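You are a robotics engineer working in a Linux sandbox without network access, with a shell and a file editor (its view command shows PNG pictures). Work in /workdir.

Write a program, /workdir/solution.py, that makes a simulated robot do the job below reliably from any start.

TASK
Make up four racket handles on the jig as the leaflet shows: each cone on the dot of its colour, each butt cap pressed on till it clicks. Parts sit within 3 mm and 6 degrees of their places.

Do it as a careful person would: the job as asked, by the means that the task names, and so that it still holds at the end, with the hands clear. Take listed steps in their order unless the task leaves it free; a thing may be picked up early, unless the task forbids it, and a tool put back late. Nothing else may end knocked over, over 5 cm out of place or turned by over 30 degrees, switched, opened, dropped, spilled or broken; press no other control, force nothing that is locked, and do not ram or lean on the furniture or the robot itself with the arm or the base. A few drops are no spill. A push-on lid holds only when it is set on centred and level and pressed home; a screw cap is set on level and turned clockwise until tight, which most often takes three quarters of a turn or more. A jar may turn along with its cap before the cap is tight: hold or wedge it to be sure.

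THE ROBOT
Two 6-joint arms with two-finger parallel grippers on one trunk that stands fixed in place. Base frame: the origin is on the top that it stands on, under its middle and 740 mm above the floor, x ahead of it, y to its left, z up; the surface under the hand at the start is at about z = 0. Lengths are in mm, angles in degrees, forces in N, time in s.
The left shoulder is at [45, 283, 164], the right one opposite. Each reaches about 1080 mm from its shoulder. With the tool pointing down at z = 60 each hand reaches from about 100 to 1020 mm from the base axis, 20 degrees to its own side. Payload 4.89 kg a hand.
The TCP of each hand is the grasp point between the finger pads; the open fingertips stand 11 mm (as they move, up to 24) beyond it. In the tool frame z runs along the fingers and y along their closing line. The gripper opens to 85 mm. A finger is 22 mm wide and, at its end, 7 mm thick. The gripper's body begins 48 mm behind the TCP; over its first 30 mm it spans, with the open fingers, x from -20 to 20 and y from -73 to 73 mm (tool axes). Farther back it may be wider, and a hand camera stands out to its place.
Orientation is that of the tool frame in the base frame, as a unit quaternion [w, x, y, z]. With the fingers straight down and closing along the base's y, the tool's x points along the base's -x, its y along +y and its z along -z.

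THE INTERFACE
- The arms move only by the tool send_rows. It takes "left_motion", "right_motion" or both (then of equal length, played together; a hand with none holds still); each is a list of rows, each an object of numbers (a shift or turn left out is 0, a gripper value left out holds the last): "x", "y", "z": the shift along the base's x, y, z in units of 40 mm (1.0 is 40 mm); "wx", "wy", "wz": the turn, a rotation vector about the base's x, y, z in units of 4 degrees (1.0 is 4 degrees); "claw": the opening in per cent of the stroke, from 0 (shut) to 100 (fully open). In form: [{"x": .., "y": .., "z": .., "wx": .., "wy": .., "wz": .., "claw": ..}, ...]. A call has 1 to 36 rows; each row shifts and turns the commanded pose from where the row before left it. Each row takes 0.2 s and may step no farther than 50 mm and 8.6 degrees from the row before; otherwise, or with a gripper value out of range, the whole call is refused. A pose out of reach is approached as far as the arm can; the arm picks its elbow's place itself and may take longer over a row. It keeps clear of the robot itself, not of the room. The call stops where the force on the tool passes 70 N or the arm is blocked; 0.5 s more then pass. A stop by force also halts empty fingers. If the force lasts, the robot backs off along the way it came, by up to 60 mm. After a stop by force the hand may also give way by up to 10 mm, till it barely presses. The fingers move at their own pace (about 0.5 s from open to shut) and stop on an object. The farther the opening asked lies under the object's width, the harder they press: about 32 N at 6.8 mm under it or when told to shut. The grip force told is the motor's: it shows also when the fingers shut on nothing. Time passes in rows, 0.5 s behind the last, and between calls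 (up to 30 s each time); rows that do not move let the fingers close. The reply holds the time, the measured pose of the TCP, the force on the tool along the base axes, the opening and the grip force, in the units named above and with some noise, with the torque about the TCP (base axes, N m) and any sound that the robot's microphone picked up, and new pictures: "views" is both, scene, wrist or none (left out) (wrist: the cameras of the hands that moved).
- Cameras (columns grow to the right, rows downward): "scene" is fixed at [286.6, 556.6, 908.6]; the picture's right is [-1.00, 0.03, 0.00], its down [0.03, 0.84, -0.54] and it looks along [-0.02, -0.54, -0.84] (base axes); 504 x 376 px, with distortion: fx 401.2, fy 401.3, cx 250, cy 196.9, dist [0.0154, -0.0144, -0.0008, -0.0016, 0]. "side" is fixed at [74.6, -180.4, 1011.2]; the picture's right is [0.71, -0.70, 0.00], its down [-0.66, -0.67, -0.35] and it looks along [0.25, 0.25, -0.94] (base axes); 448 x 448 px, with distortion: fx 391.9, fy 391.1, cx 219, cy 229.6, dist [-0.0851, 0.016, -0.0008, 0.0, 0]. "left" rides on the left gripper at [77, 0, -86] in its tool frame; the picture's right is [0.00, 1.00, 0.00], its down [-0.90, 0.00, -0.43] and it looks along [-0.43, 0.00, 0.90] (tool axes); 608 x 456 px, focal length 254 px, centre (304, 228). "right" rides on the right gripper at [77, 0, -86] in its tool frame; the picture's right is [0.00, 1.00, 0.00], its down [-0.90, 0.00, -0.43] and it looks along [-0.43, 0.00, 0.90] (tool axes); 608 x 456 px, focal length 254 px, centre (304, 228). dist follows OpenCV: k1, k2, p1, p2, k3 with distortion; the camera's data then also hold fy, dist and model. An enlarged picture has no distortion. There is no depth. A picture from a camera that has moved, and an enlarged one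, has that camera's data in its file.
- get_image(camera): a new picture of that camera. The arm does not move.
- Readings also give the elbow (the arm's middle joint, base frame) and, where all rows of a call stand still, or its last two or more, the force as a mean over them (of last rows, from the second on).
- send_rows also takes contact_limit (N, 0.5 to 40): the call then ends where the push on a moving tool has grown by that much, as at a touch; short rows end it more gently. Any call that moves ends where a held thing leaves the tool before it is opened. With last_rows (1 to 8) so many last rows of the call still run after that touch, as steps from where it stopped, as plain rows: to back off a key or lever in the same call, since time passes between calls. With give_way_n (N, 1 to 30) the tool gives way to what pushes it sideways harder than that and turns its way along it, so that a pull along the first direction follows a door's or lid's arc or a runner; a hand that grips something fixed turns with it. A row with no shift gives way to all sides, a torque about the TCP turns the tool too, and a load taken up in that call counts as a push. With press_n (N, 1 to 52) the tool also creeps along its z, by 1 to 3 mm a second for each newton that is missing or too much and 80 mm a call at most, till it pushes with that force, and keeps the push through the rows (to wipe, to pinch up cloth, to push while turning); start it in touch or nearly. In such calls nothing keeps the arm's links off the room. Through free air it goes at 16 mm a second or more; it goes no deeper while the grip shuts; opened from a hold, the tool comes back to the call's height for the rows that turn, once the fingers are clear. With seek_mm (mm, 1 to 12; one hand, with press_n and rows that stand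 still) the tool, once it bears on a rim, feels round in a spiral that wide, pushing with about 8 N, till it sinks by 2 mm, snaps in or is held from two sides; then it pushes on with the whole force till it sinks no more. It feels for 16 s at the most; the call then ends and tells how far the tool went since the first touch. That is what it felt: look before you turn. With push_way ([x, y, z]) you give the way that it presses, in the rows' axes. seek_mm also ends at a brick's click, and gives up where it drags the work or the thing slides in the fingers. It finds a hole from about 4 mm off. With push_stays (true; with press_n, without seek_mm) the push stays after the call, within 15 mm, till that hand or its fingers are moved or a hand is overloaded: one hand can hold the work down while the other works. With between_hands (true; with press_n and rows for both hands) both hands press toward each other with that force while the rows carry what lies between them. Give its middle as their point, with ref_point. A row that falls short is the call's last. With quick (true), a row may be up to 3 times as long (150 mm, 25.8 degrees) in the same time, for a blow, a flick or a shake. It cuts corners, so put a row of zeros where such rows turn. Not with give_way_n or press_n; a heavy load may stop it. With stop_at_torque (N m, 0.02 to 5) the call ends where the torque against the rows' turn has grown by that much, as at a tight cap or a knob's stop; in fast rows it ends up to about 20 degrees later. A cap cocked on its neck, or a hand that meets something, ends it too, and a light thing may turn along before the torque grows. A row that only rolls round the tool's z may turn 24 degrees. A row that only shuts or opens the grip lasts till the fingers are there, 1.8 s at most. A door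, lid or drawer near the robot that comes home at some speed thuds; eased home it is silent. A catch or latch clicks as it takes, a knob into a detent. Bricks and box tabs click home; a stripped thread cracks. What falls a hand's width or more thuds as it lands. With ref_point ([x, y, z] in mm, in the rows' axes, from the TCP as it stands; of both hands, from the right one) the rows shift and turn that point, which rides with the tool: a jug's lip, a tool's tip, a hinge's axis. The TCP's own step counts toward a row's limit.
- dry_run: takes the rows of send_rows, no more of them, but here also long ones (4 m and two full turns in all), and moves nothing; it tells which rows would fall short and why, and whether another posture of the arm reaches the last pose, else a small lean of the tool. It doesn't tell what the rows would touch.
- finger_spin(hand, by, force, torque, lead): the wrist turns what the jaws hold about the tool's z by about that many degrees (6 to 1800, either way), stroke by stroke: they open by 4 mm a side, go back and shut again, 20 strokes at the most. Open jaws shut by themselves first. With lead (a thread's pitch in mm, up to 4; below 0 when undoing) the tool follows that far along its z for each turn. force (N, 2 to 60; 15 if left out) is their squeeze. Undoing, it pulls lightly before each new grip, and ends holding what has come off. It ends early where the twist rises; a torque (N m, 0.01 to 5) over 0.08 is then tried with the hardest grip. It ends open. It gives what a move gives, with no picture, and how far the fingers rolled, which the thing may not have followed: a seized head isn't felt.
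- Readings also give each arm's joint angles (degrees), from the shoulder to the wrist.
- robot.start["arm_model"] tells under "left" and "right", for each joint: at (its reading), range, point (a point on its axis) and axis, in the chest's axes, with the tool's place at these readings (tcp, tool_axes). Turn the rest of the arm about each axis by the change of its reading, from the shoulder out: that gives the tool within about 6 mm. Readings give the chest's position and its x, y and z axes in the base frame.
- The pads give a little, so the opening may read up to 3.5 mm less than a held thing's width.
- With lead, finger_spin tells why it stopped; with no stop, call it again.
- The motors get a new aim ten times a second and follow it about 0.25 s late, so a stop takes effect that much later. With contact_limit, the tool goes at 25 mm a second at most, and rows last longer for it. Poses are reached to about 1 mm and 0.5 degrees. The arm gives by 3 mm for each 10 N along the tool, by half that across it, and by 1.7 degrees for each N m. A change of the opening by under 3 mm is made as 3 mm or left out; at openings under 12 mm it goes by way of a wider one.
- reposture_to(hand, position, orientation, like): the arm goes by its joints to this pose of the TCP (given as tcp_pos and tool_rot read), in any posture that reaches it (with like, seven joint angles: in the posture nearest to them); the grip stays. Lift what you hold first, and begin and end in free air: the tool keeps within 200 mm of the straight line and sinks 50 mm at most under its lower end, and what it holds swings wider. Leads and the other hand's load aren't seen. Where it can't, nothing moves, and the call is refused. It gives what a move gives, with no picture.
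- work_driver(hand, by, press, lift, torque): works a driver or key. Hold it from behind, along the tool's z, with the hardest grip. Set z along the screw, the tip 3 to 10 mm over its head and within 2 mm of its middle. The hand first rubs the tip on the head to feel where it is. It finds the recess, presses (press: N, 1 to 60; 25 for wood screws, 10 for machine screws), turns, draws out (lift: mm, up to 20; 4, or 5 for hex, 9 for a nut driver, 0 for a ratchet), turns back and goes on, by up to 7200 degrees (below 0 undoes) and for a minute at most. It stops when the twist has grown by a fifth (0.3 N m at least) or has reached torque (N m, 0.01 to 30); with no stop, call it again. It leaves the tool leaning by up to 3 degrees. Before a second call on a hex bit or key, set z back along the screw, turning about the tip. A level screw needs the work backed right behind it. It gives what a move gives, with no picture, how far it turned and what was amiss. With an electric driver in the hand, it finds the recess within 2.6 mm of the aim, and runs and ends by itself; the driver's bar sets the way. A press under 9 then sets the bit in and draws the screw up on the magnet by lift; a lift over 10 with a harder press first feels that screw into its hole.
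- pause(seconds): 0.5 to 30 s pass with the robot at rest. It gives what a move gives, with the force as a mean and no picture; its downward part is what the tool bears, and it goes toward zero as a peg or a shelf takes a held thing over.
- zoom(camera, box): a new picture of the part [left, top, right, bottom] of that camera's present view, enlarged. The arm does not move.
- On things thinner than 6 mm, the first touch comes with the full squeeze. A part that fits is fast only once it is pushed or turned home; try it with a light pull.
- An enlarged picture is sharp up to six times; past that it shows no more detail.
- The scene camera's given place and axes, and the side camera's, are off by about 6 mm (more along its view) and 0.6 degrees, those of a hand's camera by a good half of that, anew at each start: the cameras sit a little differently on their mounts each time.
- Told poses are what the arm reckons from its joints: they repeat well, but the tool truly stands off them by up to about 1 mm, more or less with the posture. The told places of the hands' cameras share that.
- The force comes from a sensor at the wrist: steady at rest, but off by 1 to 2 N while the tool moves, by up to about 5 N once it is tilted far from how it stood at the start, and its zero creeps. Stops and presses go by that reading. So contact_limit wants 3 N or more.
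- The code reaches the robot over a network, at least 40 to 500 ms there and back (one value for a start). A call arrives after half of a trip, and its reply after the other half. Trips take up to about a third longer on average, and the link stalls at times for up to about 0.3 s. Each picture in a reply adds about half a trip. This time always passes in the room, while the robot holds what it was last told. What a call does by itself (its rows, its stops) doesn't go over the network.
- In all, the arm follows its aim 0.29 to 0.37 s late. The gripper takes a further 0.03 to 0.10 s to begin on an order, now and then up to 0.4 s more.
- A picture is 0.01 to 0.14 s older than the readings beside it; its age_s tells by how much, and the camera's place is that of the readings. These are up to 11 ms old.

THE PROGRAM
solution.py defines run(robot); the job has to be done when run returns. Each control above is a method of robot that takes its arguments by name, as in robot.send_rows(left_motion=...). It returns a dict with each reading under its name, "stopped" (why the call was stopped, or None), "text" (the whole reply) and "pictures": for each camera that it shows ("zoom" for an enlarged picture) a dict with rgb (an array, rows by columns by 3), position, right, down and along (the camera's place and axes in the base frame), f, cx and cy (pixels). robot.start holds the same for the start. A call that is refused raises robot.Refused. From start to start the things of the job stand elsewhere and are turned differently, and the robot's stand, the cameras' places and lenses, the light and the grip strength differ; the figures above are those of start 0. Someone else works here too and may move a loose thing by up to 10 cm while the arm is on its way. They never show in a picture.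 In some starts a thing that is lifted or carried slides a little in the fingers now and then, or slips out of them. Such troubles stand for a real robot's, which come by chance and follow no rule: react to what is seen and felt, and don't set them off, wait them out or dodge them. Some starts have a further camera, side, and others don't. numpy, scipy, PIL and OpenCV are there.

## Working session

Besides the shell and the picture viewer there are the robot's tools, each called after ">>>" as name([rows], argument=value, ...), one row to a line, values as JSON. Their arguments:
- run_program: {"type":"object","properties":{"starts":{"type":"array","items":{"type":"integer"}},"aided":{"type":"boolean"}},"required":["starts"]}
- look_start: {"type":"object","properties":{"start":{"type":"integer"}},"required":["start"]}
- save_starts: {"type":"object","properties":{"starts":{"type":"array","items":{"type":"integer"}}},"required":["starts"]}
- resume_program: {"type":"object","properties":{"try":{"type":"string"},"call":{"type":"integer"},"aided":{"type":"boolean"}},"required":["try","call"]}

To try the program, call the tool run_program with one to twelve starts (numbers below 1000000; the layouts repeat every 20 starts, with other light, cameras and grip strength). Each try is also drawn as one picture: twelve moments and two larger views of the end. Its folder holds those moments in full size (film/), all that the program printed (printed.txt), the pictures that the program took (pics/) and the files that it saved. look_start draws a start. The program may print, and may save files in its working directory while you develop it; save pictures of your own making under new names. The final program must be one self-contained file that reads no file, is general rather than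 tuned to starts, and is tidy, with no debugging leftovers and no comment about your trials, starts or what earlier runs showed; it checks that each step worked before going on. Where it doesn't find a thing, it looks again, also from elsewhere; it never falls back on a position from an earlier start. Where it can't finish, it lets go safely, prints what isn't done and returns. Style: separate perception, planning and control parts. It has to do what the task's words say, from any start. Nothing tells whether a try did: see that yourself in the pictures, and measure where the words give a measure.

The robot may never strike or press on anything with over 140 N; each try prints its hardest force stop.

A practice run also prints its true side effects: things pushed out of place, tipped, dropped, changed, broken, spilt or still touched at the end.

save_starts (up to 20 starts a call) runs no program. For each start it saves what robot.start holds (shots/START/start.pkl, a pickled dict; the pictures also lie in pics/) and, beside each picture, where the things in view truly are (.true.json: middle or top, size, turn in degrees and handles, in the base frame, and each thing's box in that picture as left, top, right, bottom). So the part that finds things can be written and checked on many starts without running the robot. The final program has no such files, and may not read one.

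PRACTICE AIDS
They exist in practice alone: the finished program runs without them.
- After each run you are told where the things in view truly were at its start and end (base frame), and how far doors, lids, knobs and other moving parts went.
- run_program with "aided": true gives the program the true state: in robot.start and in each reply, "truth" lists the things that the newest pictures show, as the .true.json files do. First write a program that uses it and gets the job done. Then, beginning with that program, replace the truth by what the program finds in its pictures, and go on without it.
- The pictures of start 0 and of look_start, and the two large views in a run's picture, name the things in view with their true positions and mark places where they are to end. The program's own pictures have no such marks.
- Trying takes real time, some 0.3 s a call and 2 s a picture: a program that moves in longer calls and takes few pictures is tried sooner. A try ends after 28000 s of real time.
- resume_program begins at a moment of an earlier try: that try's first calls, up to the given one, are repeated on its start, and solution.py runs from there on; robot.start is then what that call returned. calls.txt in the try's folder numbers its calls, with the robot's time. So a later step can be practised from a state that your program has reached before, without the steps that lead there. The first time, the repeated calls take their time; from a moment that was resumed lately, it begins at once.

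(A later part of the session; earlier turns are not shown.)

View /workdir/v/all_side.png

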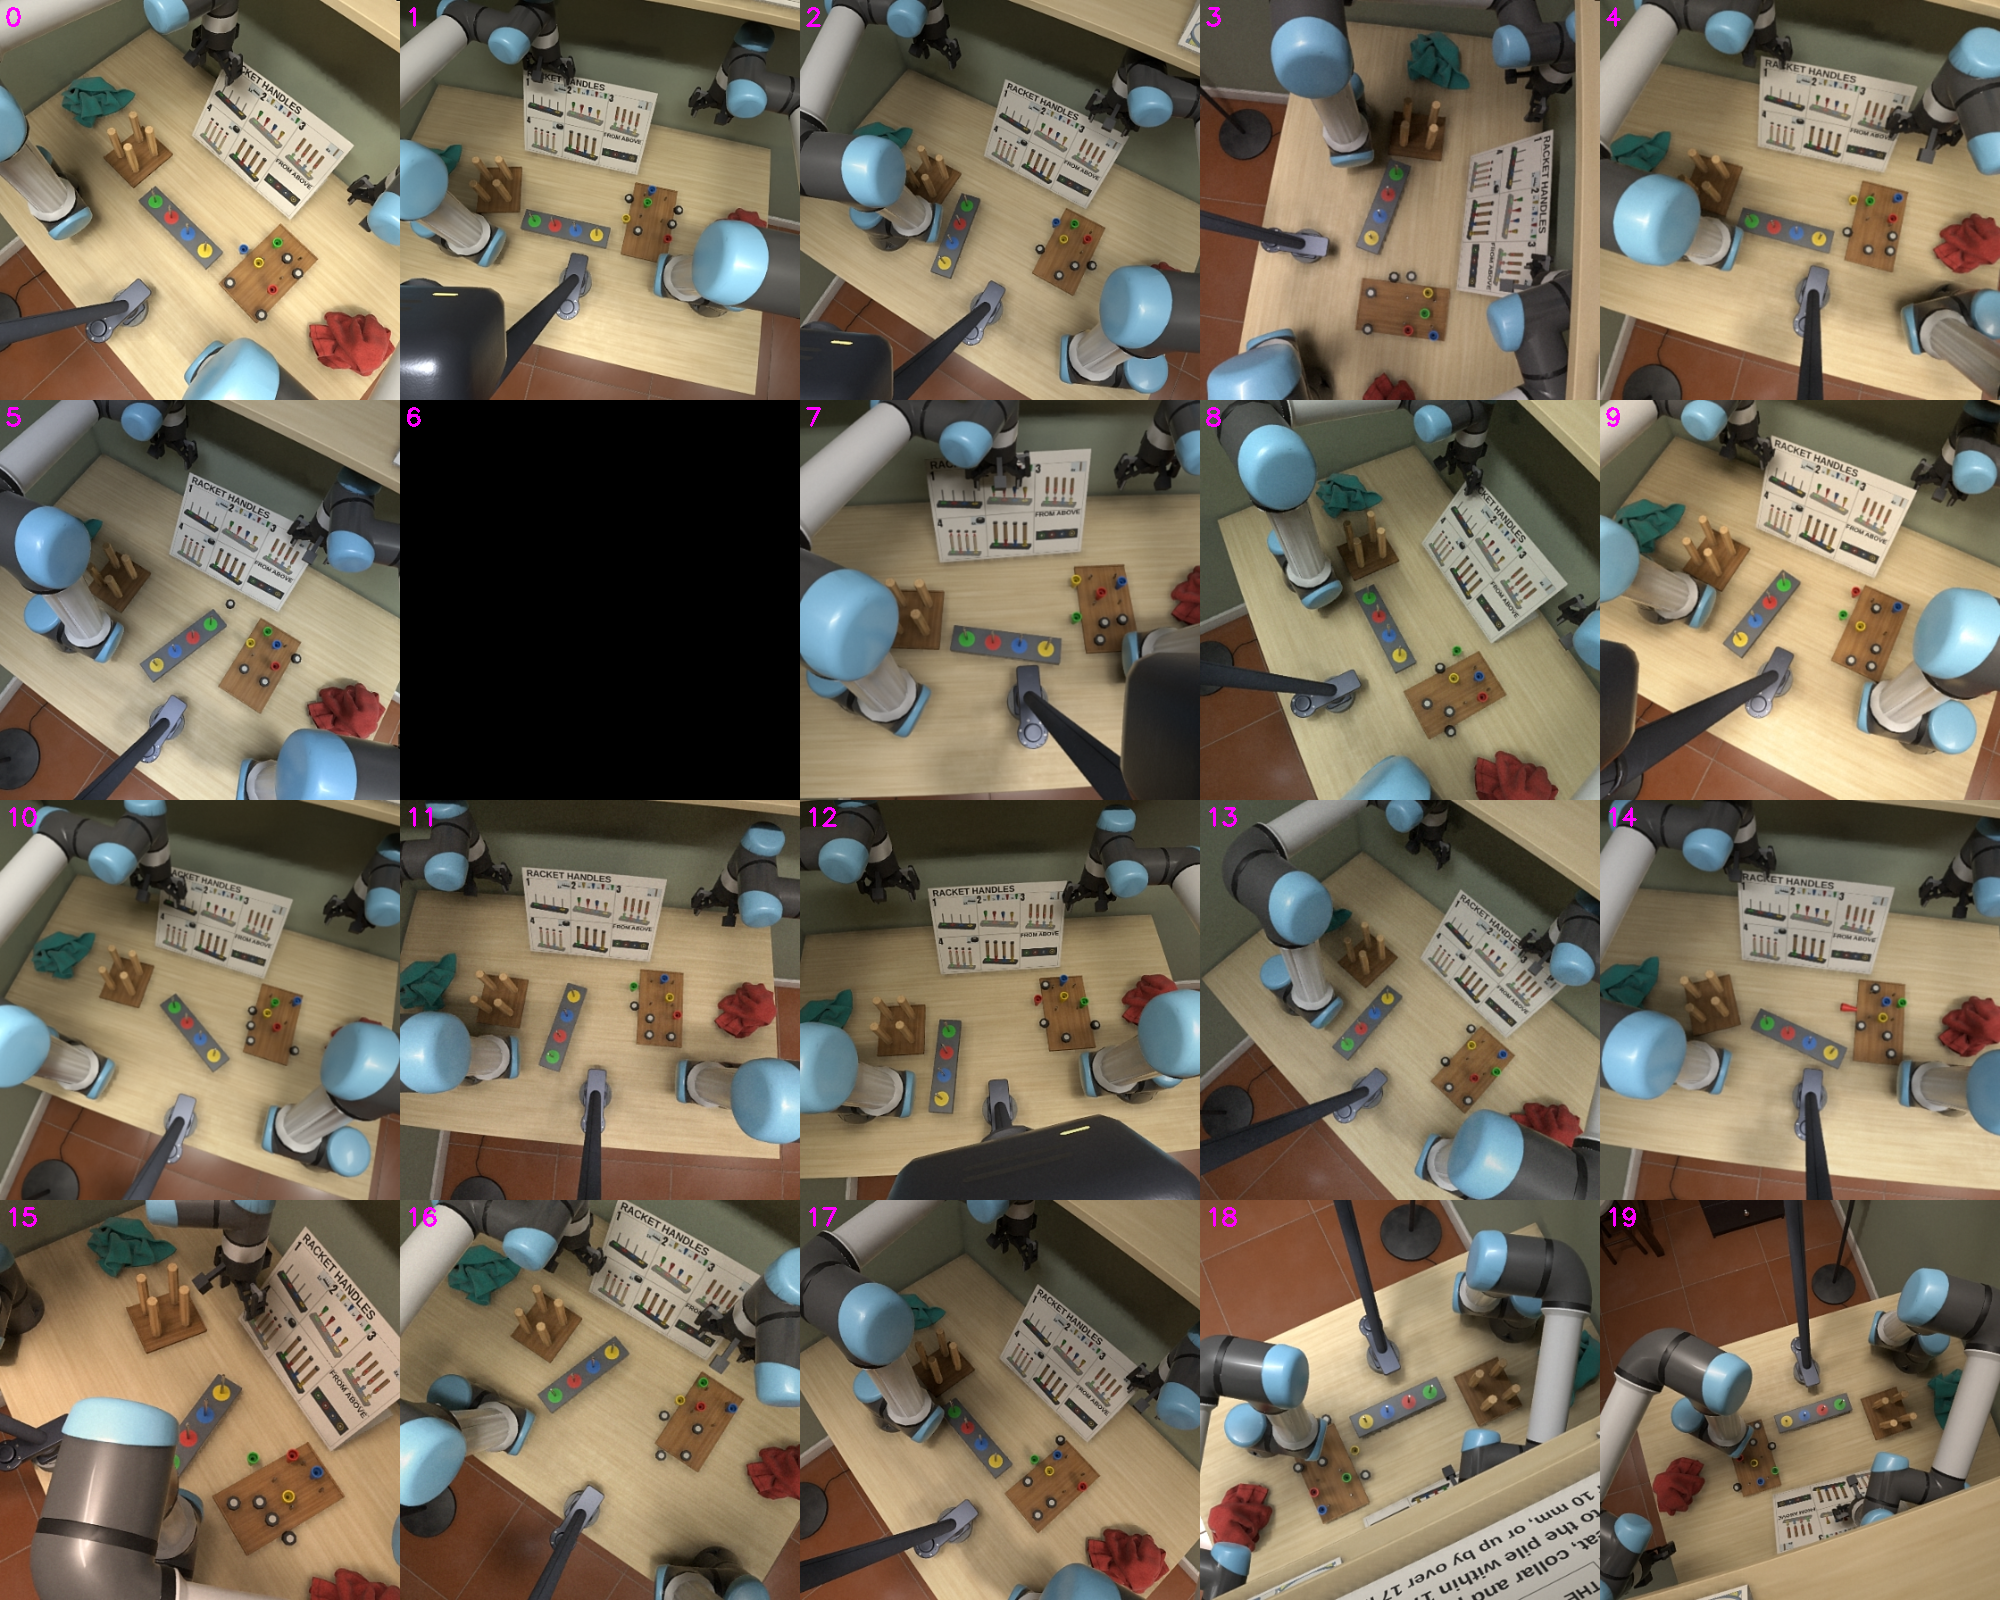

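View /workdir/v/all_scene.png

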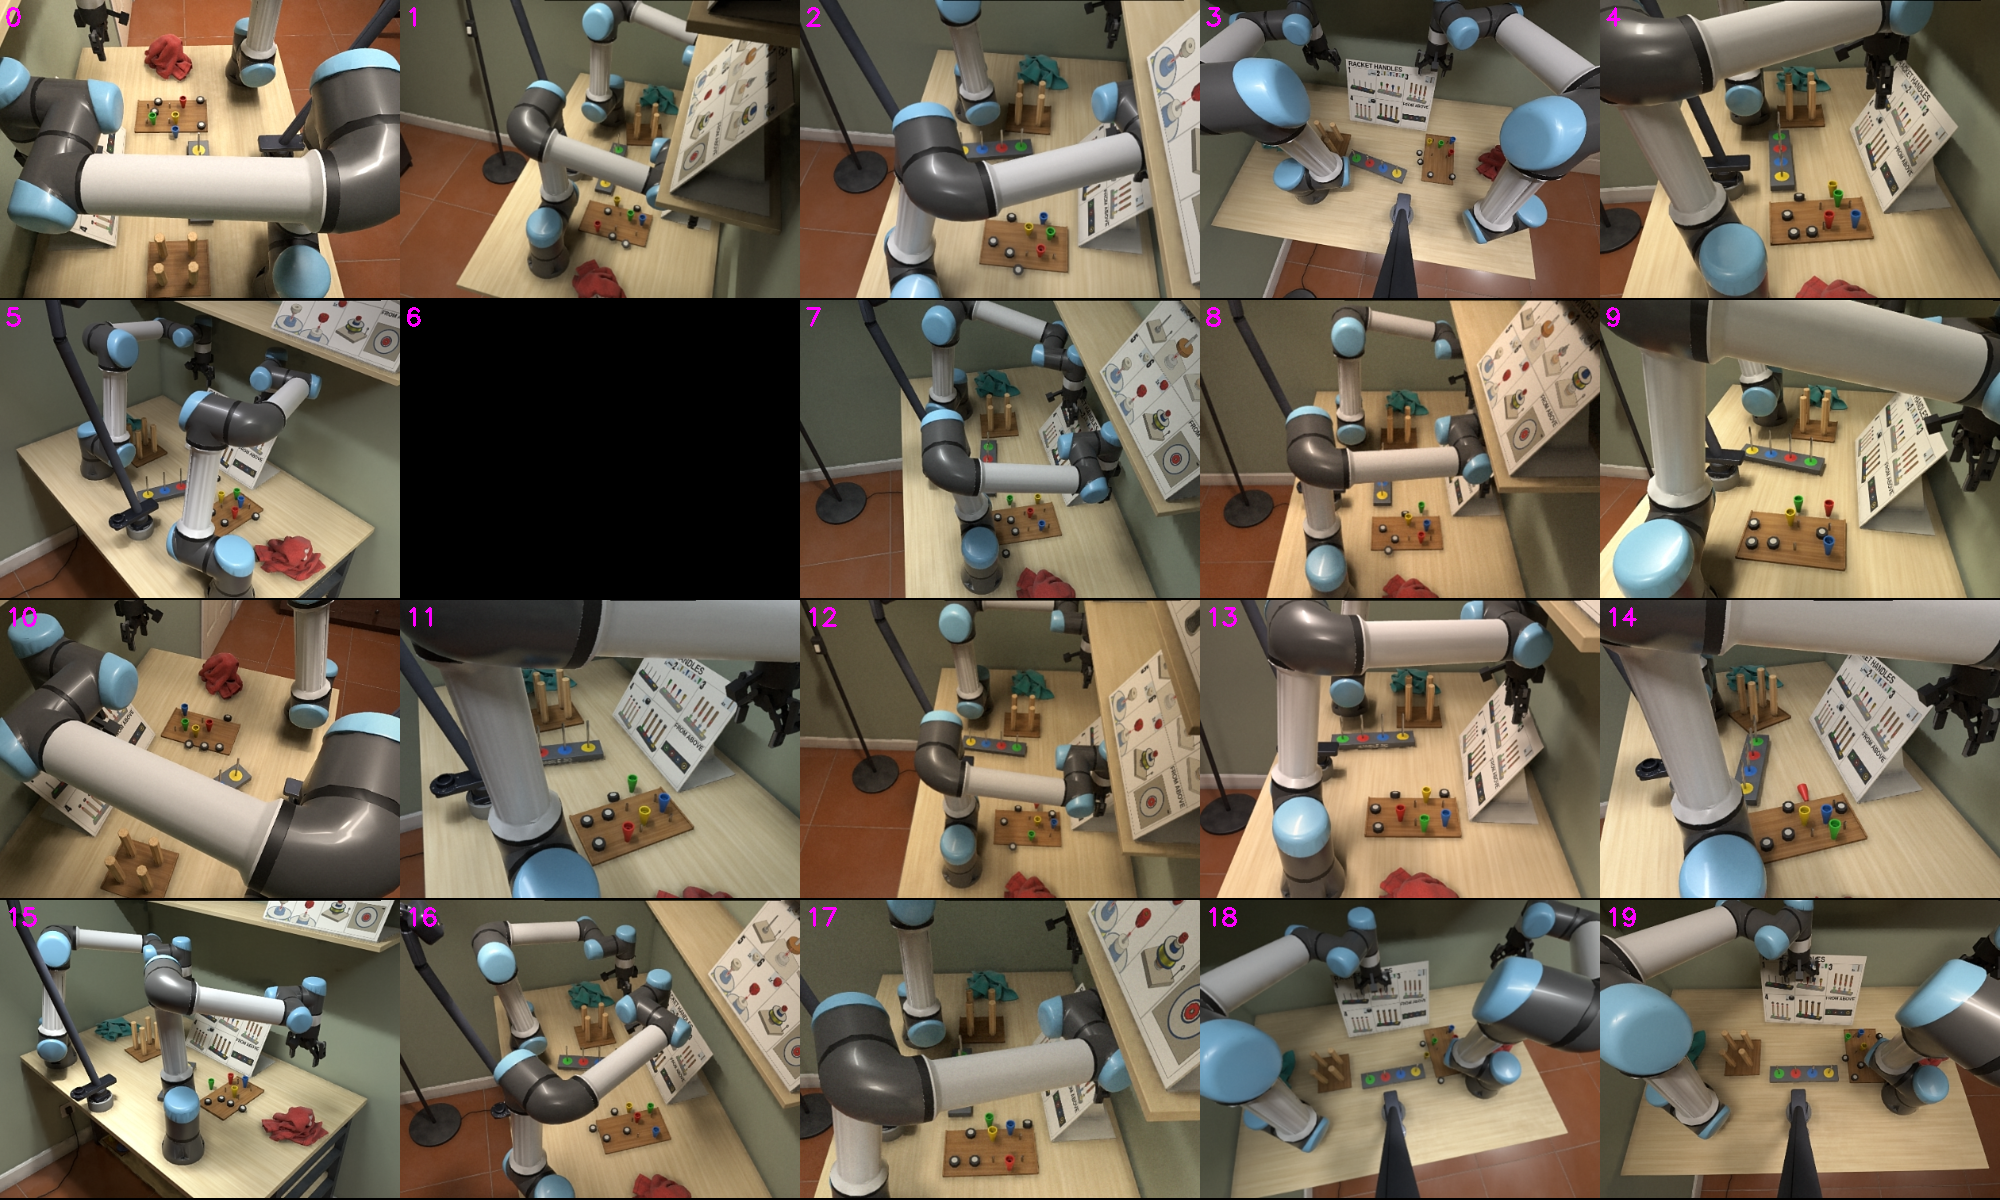

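```bash
cd /workdir && cat > solution.py <<'E'
import numpy as np, pickle
from scipy.spatial.transform import Rotation as Rot
from PIL import Image
def run(robot):
    st=robot.start
    print([k for k in st], dir(robot))
    r=robot.zoom(camera='side',box=[215,60,400,245]); Image.fromarray(r['pictures']['zoom']['rgb']).save('z_leaf.png')
    print({k:(v if k!='rgb' else v.shape) for k,v in r['pictures']['zoom'].items()}); print(r['text'])
    r=robot.zoom(camera='side',box=[245,250,360,365]); Image.fromarray(r['pictures']['zoom']['rgb']).save('z_board.png')
    r=robot.zoom(camera='side',box=[150,200,260,310]); Image.fromarray(r['pictures']['zoom']['rgb']).save('z_jig.png')
    r=robot.zoom(camera='side',box=[105,115,205,215]); Image.fromarray(r['pictures']['zoom']['rgb']).save('z_h.png')
    def go(hand,p,R,cur,views=None):
        p0=np.array(cur[hand+'_tcp_pos']); q=cur[hand+'_tool_rot']; R0=Rot.from_quat([q[1],q[2],q[3],q[0]])
        d=np.array(p)-p0; w=np.degrees((R*R0.inv()).as_rotvec())
        n=int(max(np.ceil(np.linalg.norm(d)/45),np.ceil(np.linalg.norm(w)/8),1))
        row=dict(x=d[0]/n/40,y=d[1]/n/40,z=d[2]/n/40,wx=w[0]/n/4,wy=w[1]/n/4,wz=w[2]/n/4)
        kw={hand+'_motion':[row]*n}
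        if views: kw['views']=views
        r=robot.send_rows(**kw); print(r['text']); return r
    D=Rot.from_quat([0,1,0,0])
    r=go('left',[400,232,330],D,r)
    r=go('left',[400,90,260],Rot.from_euler('y',-15,degrees=True)*D,r,'wrist')
    r=robot.zoom(camera='left',box=[100,60,500,360]); Image.fromarray(r['pictures']['zoom']['rgb']).save('z_leaf2.png')
    print({k:(v if k!='rgb' else v.shape) for k,v in r['pictures']['zoom'].items()})
    r=go('left',[260,90,230],D,r,'wrist')
    r=go('left',[300,345,260],D,r,'wrist')
    r=go('right',[330,-200,220],D,r,'wrist')
    r=go('right',[330,-170,100],D,r,'wrist')
    print(robot.dry_run(right_motion=[dict(x=-5,y=5,z=2)])['text'])
    print(robot.dry_run(right_motion=[dict(x=-5,y=10,z=4)]))
E
```

```text
(no output)
```

>>> run_program(starts=[0], aided=true)

```text
start 0: the program crashed; ended at 3 s after 4 calls; force stops 0; side effects: none; picture: runs/003_start0/film.png
truly, at the start (base frame, mm): handle jig middle [260.0, 75.0, 61.0], turned -90.0 degrees; handle cone middle [416.0, -161.0, 33.0], turned 6.0 degrees; wooden handle middle [290.0, 381.0, 83.0], turned 90.0 degrees; handle cone middle [308.0, -238.0, 33.0], turned 64.0 degrees; wooden handle middle [290.0, 309.0, 83.0], turned 90.0 degrees; handle cone middle [337.0, -106.0, 25.0], turned -144.0 degrees; wooden handle middle [370.0, 381.0, 83.0], turned 90.0 degrees; handle cone middle [336.0, -162.0, 33.0], turned 124.0 degrees; wooden handle middle [370.0, 309.0, 83.0], turned 90.0 degrees; butt cap middle [246.0, -143.0, 16.0], turned -72.0 degrees; butt cap middle [244.0, -264.0, 16.0], turned -162.0 degrees; butt cap middle [414.0, -211.0, 16.0], turned -2.0 degrees; butt cap middle [402.0, -261.0, 16.0], turned 74.0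 degrees; handle leaflet middle [607.0, 71.0, 133.0], turned -89.0 degrees; cone board middle [351.0, -200.0, 17.0], turned -91.0 degrees; red t-shirt middle [367.0, -494.0, 32.0], its own corners (two of the hem, then the upper outer ends) [[446.0, -490.0, 1.0], [374.0, -498.0, 1.0], [318.0, -396.0, 1.0], [422.0, -571.0, 1.0]], the middle of its top edge [283.0, -472.0, 5.0], 21% lying open
truly, at the end (base frame, mm): handle jig middle [260.0, 75.0, 61.0], turned -90.0 degrees; handle cone middle [416.0, -161.0, 33.0], turned 6.0 degrees; wooden handle middle [290.0, 381.0, 83.0], turned 90.0 degrees; handle cone middle [308.0, -238.0, 33.0], turned 64.0 degrees; wooden handle middle [290.0, 309.0, 83.0], turned 90.0 degrees; handle cone middle [337.0, -106.0, 25.0], turned -144.0 degrees; wooden handle middle [370.0, 381.0, 83.0], turned 90.0 degrees; handle cone middle [336.0, -162.0, 33.0], turned 124.0 degrees; wooden handle middle [370.0, 309.0, 83.0], turned 90.0 degrees; butt cap middle [246.0, -143.0, 16.0], turned -72.0 degrees; butt cap middle [244.0, -264.0, 16.0], turned -162.0 degrees; butt cap middle [414.0, -211.0, 16.0], turned -2.0 degrees; butt cap middle [402.0, -261.0, 16.0], turned 74.0 degrees; handle leaflet middle [607.0, 71.0, 133.0], turned -89.0 degrees; cone board middle [351.0, -200.0, 17.0], turned -91.0 degrees; red t-shirt middle [367.0, -494.0, 32.0], its own corners (two of the hem, then the upper outer ends) [[446.0, -490.0, 1.0], [374.0, -498.0, 1.0], [318.0, -396.0, 1.0], [422.0, -571.0, 1.0]], the middle of its top edge [283.0, -472.0, 5.0], 21% lying open
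['stopped', 'text', 'time', 'left_tcp_pos', 'left_tool_rot', 'left_ft_force', 'left_ft_torque', 'left_width', 'left_grasp_force', 'left_joint angles', 'left_elbow', 'right_tcp_pos', 'right_tool_rot', 'right_ft_force', 'right_ft_torque', 'right_width', 'right_grasp_force', 'right_joint angles', 'right_elbow', 'chest position', 'chest axes', 'truth', 'pictures', 'arm_model'] ['Refused', '__class__', '__delattr__', '__dict__', '__dir__', '__doc__', '__eq__', '__firstlineno__', '__format__', '__ge__', '__getattr__', '__getattribute__', '__getstate__', '__gt__', '__hash__', '__init__', '__init_subclass__', '__le__', '__lt__', '__module__', '__ne__', '__new__', '__reduce__', '__reduce_ex__', '__repr__', '__setattr__', '__sizeof__', '__static_attributes__', '__str__', '__subclasshook__', '__weakref__', '_answer', '_n', 'start']
{'position': array([  74.6, -180.4, 1011.2]), 'right': array([ 0.7135, -0.7007,  0.    ]), 'down': array([-0.656 , -0.6679, -0.3515]), 'along': array([ 0.2463,  0.2508, -0.9362]), 'f': 917.4, 'cx': 9.7, 'cy': 410.9, 'age_s': 0.069, 'rgb': (448, 448, 3)}
2.34 times; it has an f, cx and cy of its own
Traceback (most recent call last):
  File "solution.py", line 21, in run
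    r=go('left',[400,232,330],D,r)
  File "solution.py", line 13, in go
    p0=np.array(cur[hand+'_tcp_pos']); q=cur[hand+'_tool_rot']; R0=Rot.from_quat([q[1],q[2],q[3],q[0]])
                ~~~^^^^^^^^^^^^^^^^^
KeyError: 'left_tcp_pos'
```

```bash
cd /workdir && sed -i "s/r=robot.zoom(\(.*\)); Image.fromarray(r\[/z=robot.zoom(\1); Image.fromarray(z[/; s/for k,v in r\['pictures'\]\['zoom'\]/for k,v in z['pictures']['zoom']/; s/; print(r\['text'\])$//; s/    st=robot.start/    st=r=robot.start/" solution.py && cat solution.py | head -14; ls runs/003_start0 runs/003_start0/*
```

```text
import numpy as np, pickle
from scipy.spatial.transform import Rotation as Rot
from PIL import Image
def run(robot):
    st=r=robot.start
    print([k for k in st], dir(robot))
    z=robot.zoom(camera='side',box=[215,60,400,245]); Image.fromarray(z['pictures']['zoom']['rgb']).save('z_leaf.png')
    print({k:(v if k!='rgb' else v.shape) for k,v in z['pictures']['zoom'].items()})
    z=robot.zoom(camera='side',box=[245,250,360,365]); Image.fromarray(z['pictures']['zoom']['rgb']).save('z_board.png')
    z=robot.zoom(camera='side',box=[150,200,260,310]); Image.fromarray(z['pictures']['zoom']['rgb']).save('z_jig.png')
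    z=robot.zoom(camera='side',box=[105,115,205,215]); Image.fromarray(z['pictures']['zoom']['rgb']).save('z_h.png')
    def go(hand,p,R,cur,views=None):
        p0=np.array(cur[hand+'_tcp_pos']); q=cur[hand+'_tool_rot']; R0=Rot.from_quat([q[1],q[2],q[3],q[0]])
        d=np.array(p)-p0; w=np.degrees((R*R0.inv()).as_rotvec())
runs/003_start0/calls.txt
runs/003_start0/film.png
runs/003_start0/printed.txt
runs/003_start0/solution.py
runs/003_start0/z_board.png
runs/003_start0/z_h.png
runs/003_start0/z_jig.png
runs/003_start0/z_leaf.png

runs/003_start0:
calls.txt
film
film.png
pics
printed.txt
solution.py
z_board.png
z_h.png
z_jig.png
z_leaf.png

runs/003_start0/film:
00_0s.png
01_0s.png
02_0s.png
03_0s.png
04_0s.png
05_0s.png
06_3s.png
07_3s.png
08_3s.png
09_3s.png
10_3s.png
11_3s.png

runs/003_start0/pics:
000_left.json
000_left.png
000_right.json
000_right.png
000_scene.json
000_scene.png
000_side.json
000_side.png
001_zoom.json
001_zoom.png
002_zoom.json
002_zoom.png
003_zoom.json
003_zoom.png
004_zoom.json
004_zoom.png
```

>>> run_program(starts=[0], aided=true)

```text
start 0: the program ran to its end; ended at 18 s after 13 calls; force stops 0; side effects: none; picture: runs/004_start0/film.png
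truly, at the start (base frame, mm): handle jig middle [260.0, 75.0, 61.0], turned -90.0 degrees; handle cone middle [416.0, -161.0, 33.0], turned 6.0 degrees; wooden handle middle [290.0, 381.0, 83.0], turned 90.0 degrees; handle cone middle [308.0, -238.0, 33.0], turned 64.0 degrees; wooden handle middle [290.0, 309.0, 83.0], turned 90.0 degrees; handle cone middle [337.0, -106.0, 25.0], turned -144.0 degrees; wooden handle middle [370.0, 381.0, 83.0], turned 90.0 degrees; handle cone middle [336.0, -162.0, 33.0], turned 124.0 degrees; wooden handle middle [370.0, 309.0, 83.0], turned 90.0 degrees; butt cap middle [246.0, -143.0, 16.0], turned -72.0 degrees; butt cap middle [244.0, -264.0, 16.0], turned -162.0 degrees; butt cap middle [414.0, -211.0, 16.0], turned -2.0 degrees; butt cap middle [402.0, -261.0, 16.0], turned 74.0 degrees; handle leaflet middle [607.0, 71.0, 133.0], turned -89.0 degrees; cone board middle [351.0, -200.0, 17.0], turned -91.0 degrees; red t-shirt middle [367.0, -494.0, 32.0], its own corners (two of the hem, then the upper outer ends) [[446.0, -490.0, 1.0], [374.0, -498.0, 1.0], [318.0, -396.0, 1.0], [422.0, -571.0, 1.0]], the middle of its top edge [283.0, -472.0, 5.0], 21% lying open
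truly, at the end (base frame, mm): handle jig middle [260.0, 75.0, 61.0], turned -90.0 degrees; handle cone middle [416.0, -161.0, 33.0], turned 6.0 degrees; wooden handle middle [290.0, 381.0, 83.0], turned 90.0 degrees; handle cone middle [308.0, -238.0, 33.0], turned 64.0 degrees; wooden handle middle [290.0, 309.0, 83.0], turned 90.0 degrees; handle cone middle [337.0, -106.0, 25.0], turned -144.0 degrees; wooden handle middle [370.0, 381.0, 83.0], turned 90.0 degrees; handle cone middle [336.0, -162.0, 33.0], turned 124.0 degrees; wooden handle middle [370.0, 309.0, 83.0], turned 90.0 degrees; butt cap middle [246.0, -143.0, 16.0], turned -72.0 degrees; butt cap middle [244.0, -264.0, 16.0], turned -162.0 degrees; butt cap middle [414.0, -211.0, 16.0], turned -2.0 degrees; butt cap middle [402.0, -261.0, 16.0], turned 74.0 degrees; cone board middle [351.0, -200.0, 17.0], turned -91.0 degrees; handle board middle [330.0, 345.0, 22.0], turned -90.0 degrees; red t-shirt middle [367.0, -494.0, 32.0], its own corners (two of the hem, then the upper outer ends) [[446.0, -490.0, 1.0], [374.0, -498.0, 1.0], [318.0, -396.0, 1.0], [422.0, -571.0, 1.0]], the middle of its top edge [283.0, -472.0, 5.0], 21% lying open
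does with the tool turned by [11.0, 11.0, 0.0] degrees about the base axes)', 'truth': [{'name': 'handle jig', 'centre': [260.0, 75.0, 61.0], 'size': [290.0, 70.0, 121.0], 'yaw': -90.0, 'tilt': 0, 'foot_top_z': [0.0, 121.0]}, {'name': 'handle cone', 'centre': [416.0, -161.0, 33.0], 'size': [26.0, 26.0, 49.0], 'yaw': 6.0, 'tilt': 0, 'foot_top_z': [8.0, 57.0]}, {'name': 'wooden handle', 'centre': [290.0, 381.0, 83.0], 'size': [24.0, 24.0, 150.0], 'yaw': 90.0, 'tilt': 0, 'foot_top_z': [8.0, 158.0]}, {'name': 'handle cone', 'centre': [308.0, -238.0, 33.0], 'size': [26.0, 26.0, 49.0], 'yaw': 64.0, 'tilt': 0, 'foot_top_z': [8.0, 57.0]}, {'name': 'wooden handle', 'centre': [290.0, 309.0, 83.0], 'size': [24.0, 24.0, 150.0], 'yaw': 90.0, 'tilt': 0, 'foot_top_z': [8.0, 158.0]}, {'name': 'handle cone', 'centre': [337.0, -106.0, 25.0], 'size': [26.0, 26.0, 49.0], 'yaw': -144.0, 'tilt': 0, 'foot_top_z': [0.0, 49.0]}, {'name': 'wooden handle', 'centre': [370.0, 381.0, 83.0], 'size': [24.0, 24.0, 150.0], 'yaw': 90.0, 'tilt': 0, 'foot_top_z': [8.0, 158.0]}, {'name': 'handle cone', 'centre': [336.0, -162.0, 33.0], 'size': [26.0, 26.0, 49.0], 'yaw': 124.0, 'tilt': 0, 'foot_top_z': [8.0, 57.0]}, {'name': 'wooden handle', 'centre': [370.0, 309.0, 83.0], 'size': [24.0, 24.0, 150.0], 'yaw': 90.0, 'tilt': 0, 'foot_top_z': [8.0, 158.0]}, {'name': 'butt cap', 'centre': [246.0, -143.0, 16.0], 'size': [29.0, 29.0, 15.0], 'yaw': -72.0, 'tilt': 0, 'foot_top_z': [8.0, 23.0]}, {'name': 'butt cap', 'centre': [244.0, -264.0, 16.0], 'size': [29.0, 29.0, 15.0], 'yaw': -162.0, 'tilt': 0, 'foot_top_z': [8.0, 23.0]}, {'name': 'butt cap', 'centre': [414.0, -211.0, 16.0], 'size': [29.0, 29.0, 15.0], 'yaw': -2.0, 'tilt': 0, 'foot_top_z': [8.0, 23.0]}, {'name': 'butt cap', 'centre': [402.0, -261.0, 16.0], 'size':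 [29.0, 29.0, 15.0], 'yaw': 74.0, 'tilt': 0, 'foot_top_z': [8.0, 23.0]}, {'name': 'cone board', 'centre': [351.0, -200.0, 17.0], 'size': [150.0, 260.0, 33.0], 'yaw': -91.0, 'tilt': 0, 'foot_top_z': [0.0, 33.0]}, {'name': 'handle board', 'centre': [330.0, 345.0, 22.0], 'size': [150.0, 170.0, 43.0], 'yaw': -90.0, 'tilt': 0, 'foot_top_z': [0.0, 43.0]}, {'name': 'red t-shirt', 'centre': [367.0, -494.0, 32.0], 'corners': [[268.0, -450.0, 2.0], [438.0, -594.0, 4.0], [468.0, -545.0, 4.0], [320.0, -377.0, 8.0]], 'top_z': 111.0, 'own_corners': [[446.0, -490.0, 1.0], [374.0, -498.0, 1.0], [318.0, -396.0, 1.0], [422.0, -571.0, 1.0]], 'lies_open': 0.21, 'neck': [283.0, -472.0, 5.0]}], 'pictures': {}}
```

```bash
cd /workdir/runs/004_start0 && cut -c1-600 printed.txt | tail -50; ls pics; cat calls.txt | cut -c1-200; python3 -c "
import cv2,numpy as np
a=[cv2.imread(f) for f in ['z_leaf.png','z_board.png','z_jig.png','z_h.png']]
print([x.shape for x in a])
a=[cv2.resize(x,(700,700),interpolation=cv2.INTER_CUBIC) for x in a]
cv2.imwrite('../../v/a.png',np.vstack([np.hstack(a[:2]),np.hstack(a[2:])]))
import glob
b=[cv2.imread(f) for f in sorted(glob.glob('pics/*.png')) if not '000_' in f][4:]
print([x.shape for x in b])
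cv2.imwrite('../../v/b.png',np.vstack([np.hstack(b[:3]),np.hstack(b[3:6])]))
"
```

```text
right_ft_torque: [-0.01, 0.03, 0.0]
right_width: 85.2
right_grasp_force: 0.0
right_joint angles: [2.0, 1.4, 0.0, 101.9, 103.3, 90.0, 2.0]
right_elbow: [70.1, -413.0, 589.2]
left joints allow a turn about the tool's z of: [160.0, -190.0]
chest position: [0.0, -0.0, 163.8]
chest axes: [[1.0, 0.0001, 0.0], [-0.0001, 1.0, 0.0], [0.0, 0.0, 1.0]]
time: 14.3
left_tcp_pos: [299.8, 344.3, 259.6]
left_tool_rot: [-0.003, 0.003, 1.0, 0.0]
left_ft_force: [-0.1, -0.2, 0.3]
left_ft_torque: [0.03, -0.03, -0.01]
left_width: 85.2
left_grasp_force: 0.0
left_joint angles: [-14.6, -40.8, 0.0, 128.4, 87.3, 90.0, -14.9]
left_elbow: [-207.0, 343.0, 486.0]
right_tcp_pos: [329.5, -199.6, 220.1]
right_tool_rot: [0.001, 0.0, 1.0, -0.001]
right_ft_force: [-0.6, 0.5, -0.2]
right_ft_torque: [-0.09, -0.11, -0.02]
right_width: 85.2
right_grasp_force: 0.1
right_joint angles: [16.7, -22.0, 0.0, 126.2, 104.3, 90.1, 16.7]
right_elbow: [-94.0, -459.0, 558.1]
right joints allow a turn about the tool's z of: [150.0, -190.0]
chest position: [0.0, -0.0, 163.8]
chest axes: [[1.0, -0.0001, 0.0], [0.0001, 1.0, 0.0], [0.0, 0.0, 1.0]]
time: 16.2
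left_tcp_pos: [299.7, 344.3, 259.6]
left_tool_rot: [-0.002, 0.003, 1.0, 0.0]
left_ft_force: [-0.1, -0.1, 0.1]
left_ft_torque: [0.02, -0.04, -0.01]
left_width: 85.2
left_grasp_force: 0.1
left_joint angles: [-14.6, -40.8, 0.0, 128.4, 87.3, 90.0, -14.9]
left_elbow: [-207.0, 343.0, 486.0]
right_tcp_pos: [330.3, -170.8, 100.6]
right_tool_rot: [-0.001, 0.0, 1.0, -0.001]
right_ft_force: [0.2, 0.7, -0.3]
right_ft_torque: [-0.12, 0.01, -0.01]
right_width: 85.2
right_grasp_force: 0.0
right_joint angles: [21.4, -8.9, 0.0, 136.9, 127.8, 90.1, 21.3]
right_elbow: [-4.2, -438.1, 584.1]
right joints allow a turn about the tool's z of: [150.0, -190.0]
chest position: [0.0, -0.0, 163.8]
chest axes: [[1.0, 0.0, 0.0], [0.0, 1.0, 0.0], [0.0, 0.0, 1.0]]
every row is in reach
{'stopped': None, 'text': 'right hand would fall short: row 1 (row 1: the arm would meet the other arm; short by 30.0 mm and 0.0 degrees; no clear posture reaches the last pose from here; it does with the tool turned by [11.0, 11.0, 0.0] degrees about the base axes)', 'right hand would fall short': 'row 1 (row 1: the arm would meet the other arm; short by 30.0 mm and 0.0 degrees; no clear posture reaches the last pose from here; it does with the tool turned by [11.0, 11.0, 0.0] degrees about the base axes)', 'truth': [{'name': 'handle jig', 'centre': [260.0, 75.0, 61.0], 'size': [290.0, 70.0, 
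000_left.json
000_left.png
000_right.json
000_right.png
000_scene.json
000_scene.png
000_side.json
000_side.png
001_zoom.json
001_zoom.png
002_zoom.json
002_zoom.png
003_zoom.json
003_zoom.png
004_zoom.json
004_zoom.png
006_left.json
006_left.png
008_zoom.json
008_zoom.png
009_left.json
009_left.png
010_left.json
010_left.png
012_right.json
012_right.png
013_right.json
013_right.png
1 0.2 s zoom
2 0.9 s zoom
3 1.6 s zoom
4 2.4 s zoom
5 4.7 s send_rows
6 6.5 s send_rows
7 7.2 s zoom
8 9.4 s send_rows
9 11.8 s send_rows
10 14.3 s send_rows
11 16.2 s send_rows
12 16.9 s dry_run
13 17.3 s dry_run
[(448, 448, 3), (448, 448, 3), (448, 448, 3), (448, 448, 3)]
[(456, 608, 3), (456, 608, 3), (456, 608, 3), (456, 608, 3), (456, 608, 3), (456, 608, 3)]
```

View /workdir/v/a.png

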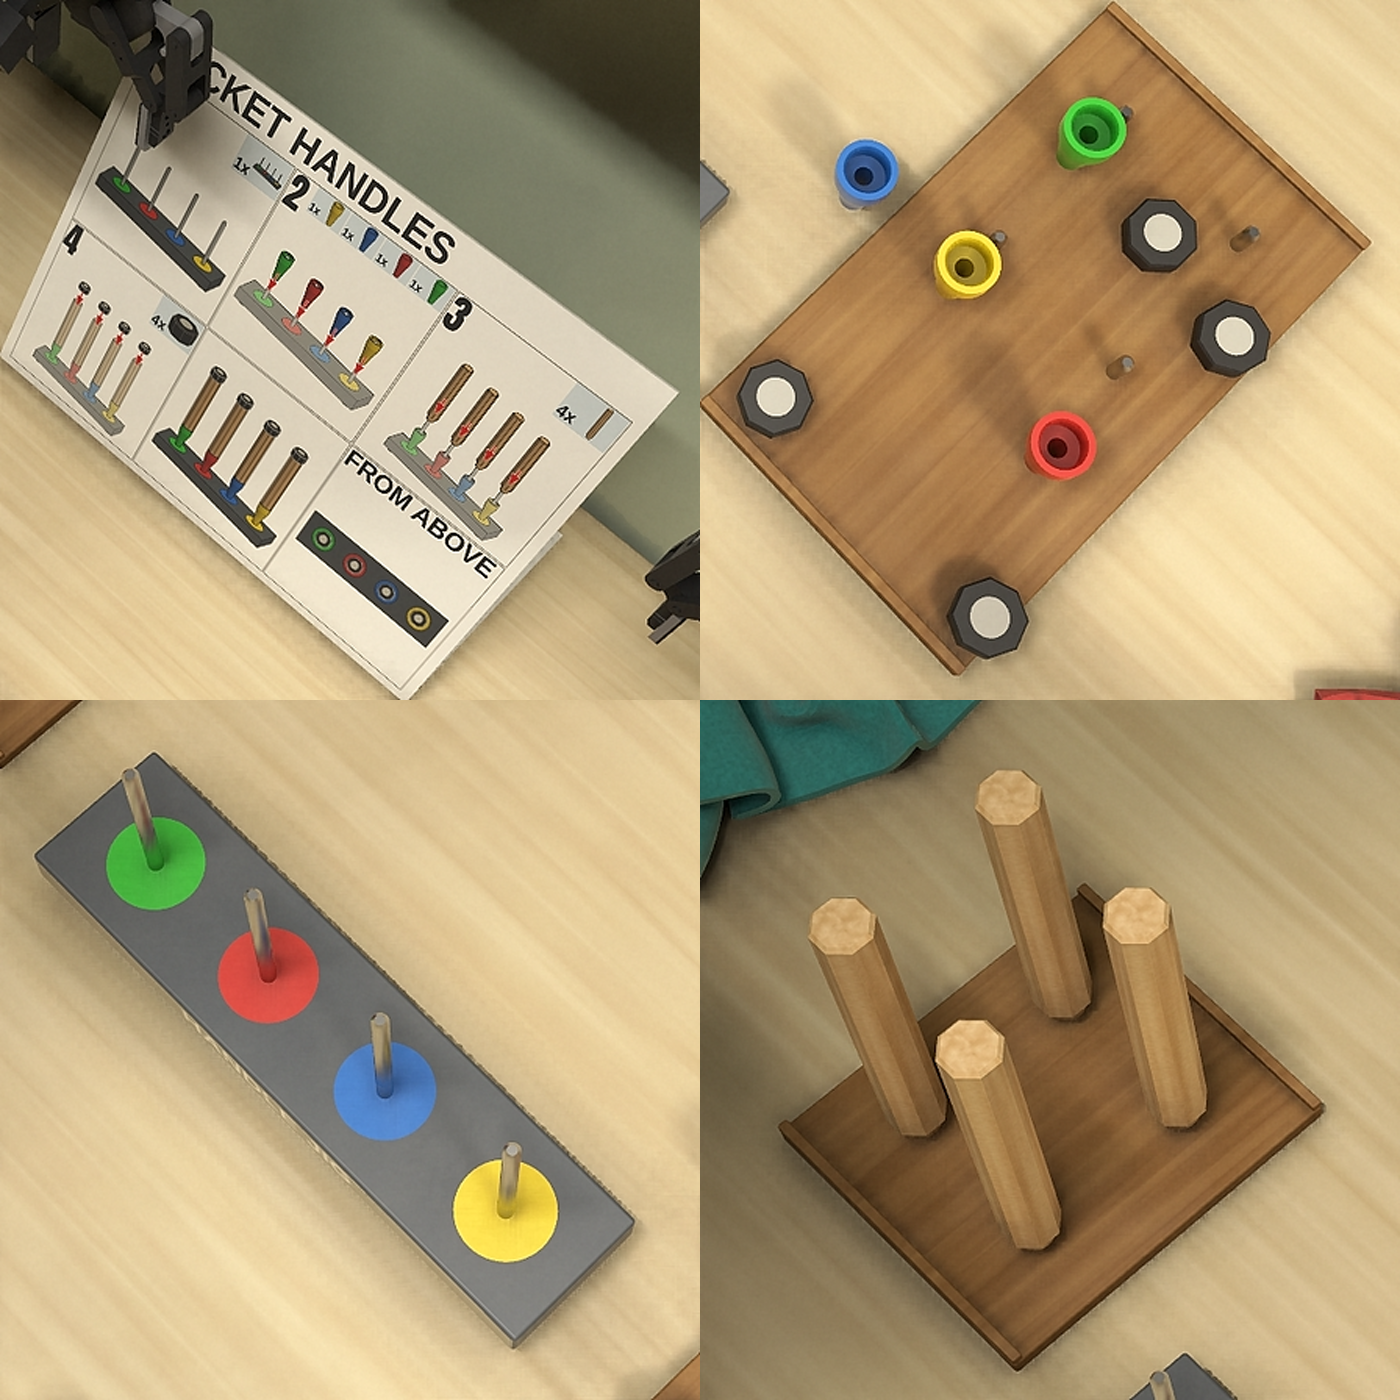

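View /workdir/v/b.png

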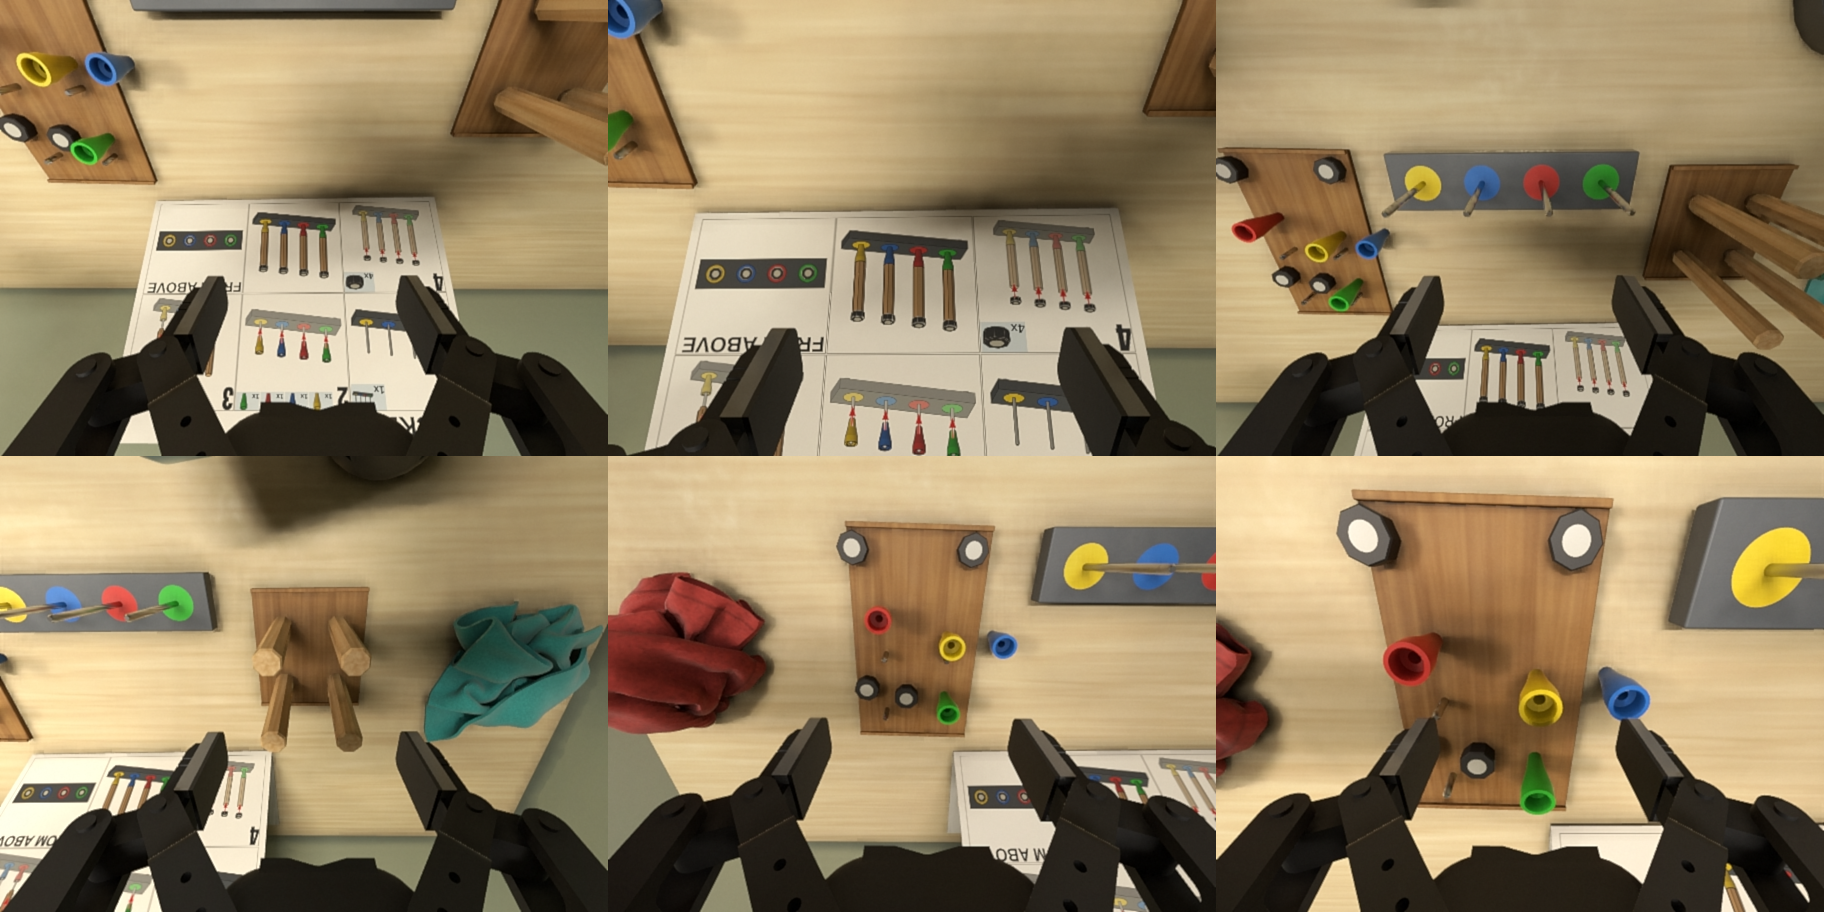

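```bash
cd /workdir && mkdir -p dev && cat > dev/base.py <<'E'
import numpy as np, pickle, cv2
from scipy.spatial.transform import Rotation as Rot
np.set_printoptions(precision=2,suppress=True,linewidth=160)
DOWN=np.diag([-1.,1,-1])
def rz(a): return Rot.from_euler('z',a,degrees=True).as_matrix()
def ry(a): return Rot.from_euler('y',a,degrees=True).as_matrix()
def rx(a): return Rot.from_euler('x',a,degrees=True).as_matrix()
def proj(pic,P):
    d=np.asarray(P,float)-pic['position']; z=d@pic['along']
    return np.stack([pic['cx']+pic['f']*(d@pic['right'])/z,pic['cy']+pic['f']*(d@pic['down'])/z],-1)
class B:
    def __init__(s,robot):
        s.robot=robot; s.r=robot.start; s.n=0
    def pose(s,h):
        q=s.r[h+'_tool_rot']; return np.array(s.r[h+'_tcp_pos']),Rot.from_quat([q[1],q[2],q[3],q[0]]).as_matrix()
    def show(s,h,tag=''):
        p,R=s.pose(h); r=s.r
        extra=[l for l in r['text'].split('\n') if not l.startswith(('time','left','right','chest'))]
        print(tag,h,'t',r['time'],p,'z',R[:,2].round(3),'F',r[h+'_ft_force'],'T',r[h+'_ft_torque'],'w',r[h+'_width'],r[h+'_grasp_force'],r['stopped'],extra)
    def send(s,h,rows,**kw):
        s.r=s.robot.send_rows(**{h+'_motion':rows},**kw); return s.r
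    def rows(s,h,p,R,step=45,claw=None):
        p0,R0=s.pose(h); R=R0 if R is None else R
        d=np.array(p)-p0; w=np.degrees(Rot.from_matrix(R@R0.T).as_rotvec())
        n=int(max(np.ceil(np.linalg.norm(d)/step),np.ceil(np.linalg.norm(w)/8),1))
        row=dict(x=d[0]/n/40,y=d[1]/n/40,z=d[2]/n/40,wx=w[0]/n/4,wy=w[1]/n/4,wz=w[2]/n/4)
        if claw is not None: row['claw']=claw/.85
        return [row]*n
    def go(s,h,p,R=None,step=45,claw=None,hold=2,**kw):
        s.send(h,s.rows(h,p,R,step,claw)+[{'x':0}]*hold,**kw); s.show(h,'go')
    def claw(s,h,w):
        s.send(h,[{'claw':w/.85},{'x':0},{'x':0}]); s.show(h,'claw')
    def keep(s,pic,name):
        pickle.dump(dict(pic=pic,r={k:v for k,v in s.r.items() if k!='pictures'}),open(name+'.pkl','wb')); cv2.imwrite(name+'.png',pic['rgb'][...,::-1])
    def pic(s,c,name):
        r=s.robot.get_image(camera=c); p=r['pictures'][c]; s.keep(p,name); return p
    def zoom(s,c,full,P,size,name):
        u=proj(full,P); w=size; h=size*.75
        l=float(np.clip(u[0]-w/2,0,608-w)); t=float(np.clip(u[1]-h/2,0,456-h))
        p=s.robot.zoom(camera=c,box=[round(l),round(t),round(l+w),round(t+h)])['pictures']['zoom']; s.keep(p,name); return p
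E
cat dev/base.py > solution.py; cat >> solution.py <<'E'
def run(robot):
    b=B(robot)
    b.go('left',[400,232,330],DOWN,hold=0)
    for i in range(3): b.send('left',[{'x':0}]); b.show('left','zero')
    b.r=robot.pause(seconds=2); b.show('left','pause')
    b.go('left',[440,20,200],ry(-20)@DOWN)
    f=b.pic('left','l0'); b.zoom('left',f,[545,-60,70],152,'leaf_above'); b.zoom('left',f,[545,70,70],200,'leaf_done')
    b.go('left',[330,345,260],DOWN)
    b.go('right',[336,-162,150],DOWN)
    f=b.pic('right','r0'); b.zoom('right',f,[336,-162,45],120,'cone_top')
    b.go('right',[308,-238,150],DOWN,claw=50)
    b.go('right',[308,-238,60],DOWN,step=25)
    f=b.pic('right','r1')
    b.claw('right',0)
    f=b.pic('right','r2')
    b.go('right',[308,-238,230],DOWN,step=25)
    b.go('left',[370,309,220],DOWN,claw=50)
    f=b.pic('left','l1'); b.zoom('left',f,[370,309,158],120,'handle_top')
    b.go('left',[370,309,145],DOWN,step=25)
    b.claw('left',0)
    b.go('left',[370,309,300],DOWN,step=25)
    f=b.pic('left','l2'); b.zoom('left',f,[370,309,165],120,'handle_held')
    b.go('left',[350,200,300],DOWN,step=25)
    # face each other
    b.go('right',[350,-150,280],rx(80)@rz(-90)@DOWN)
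    f=b.pic('right','r3'); b.zoom('right',f,[350,200,200],150,'handle_side'); b.zoom('right',f,[350,200,380],240,'grip_side')
    b.go('left',[350,150,300],rx(-70)@DOWN,step=25)
    f=b.pic('right','r4'); b.zoom('right',f,np.array([350,150,300])+137*(rx(-70)@DOWN)[:,2],120,'handle_under')
    f=b.pic('left','l3'); b.zoom('left',f,[350,-130,280],120,'cone_under')
    b.pic('side','side'); b.pic('scene','scene')
E
```

```text
(no output)
```

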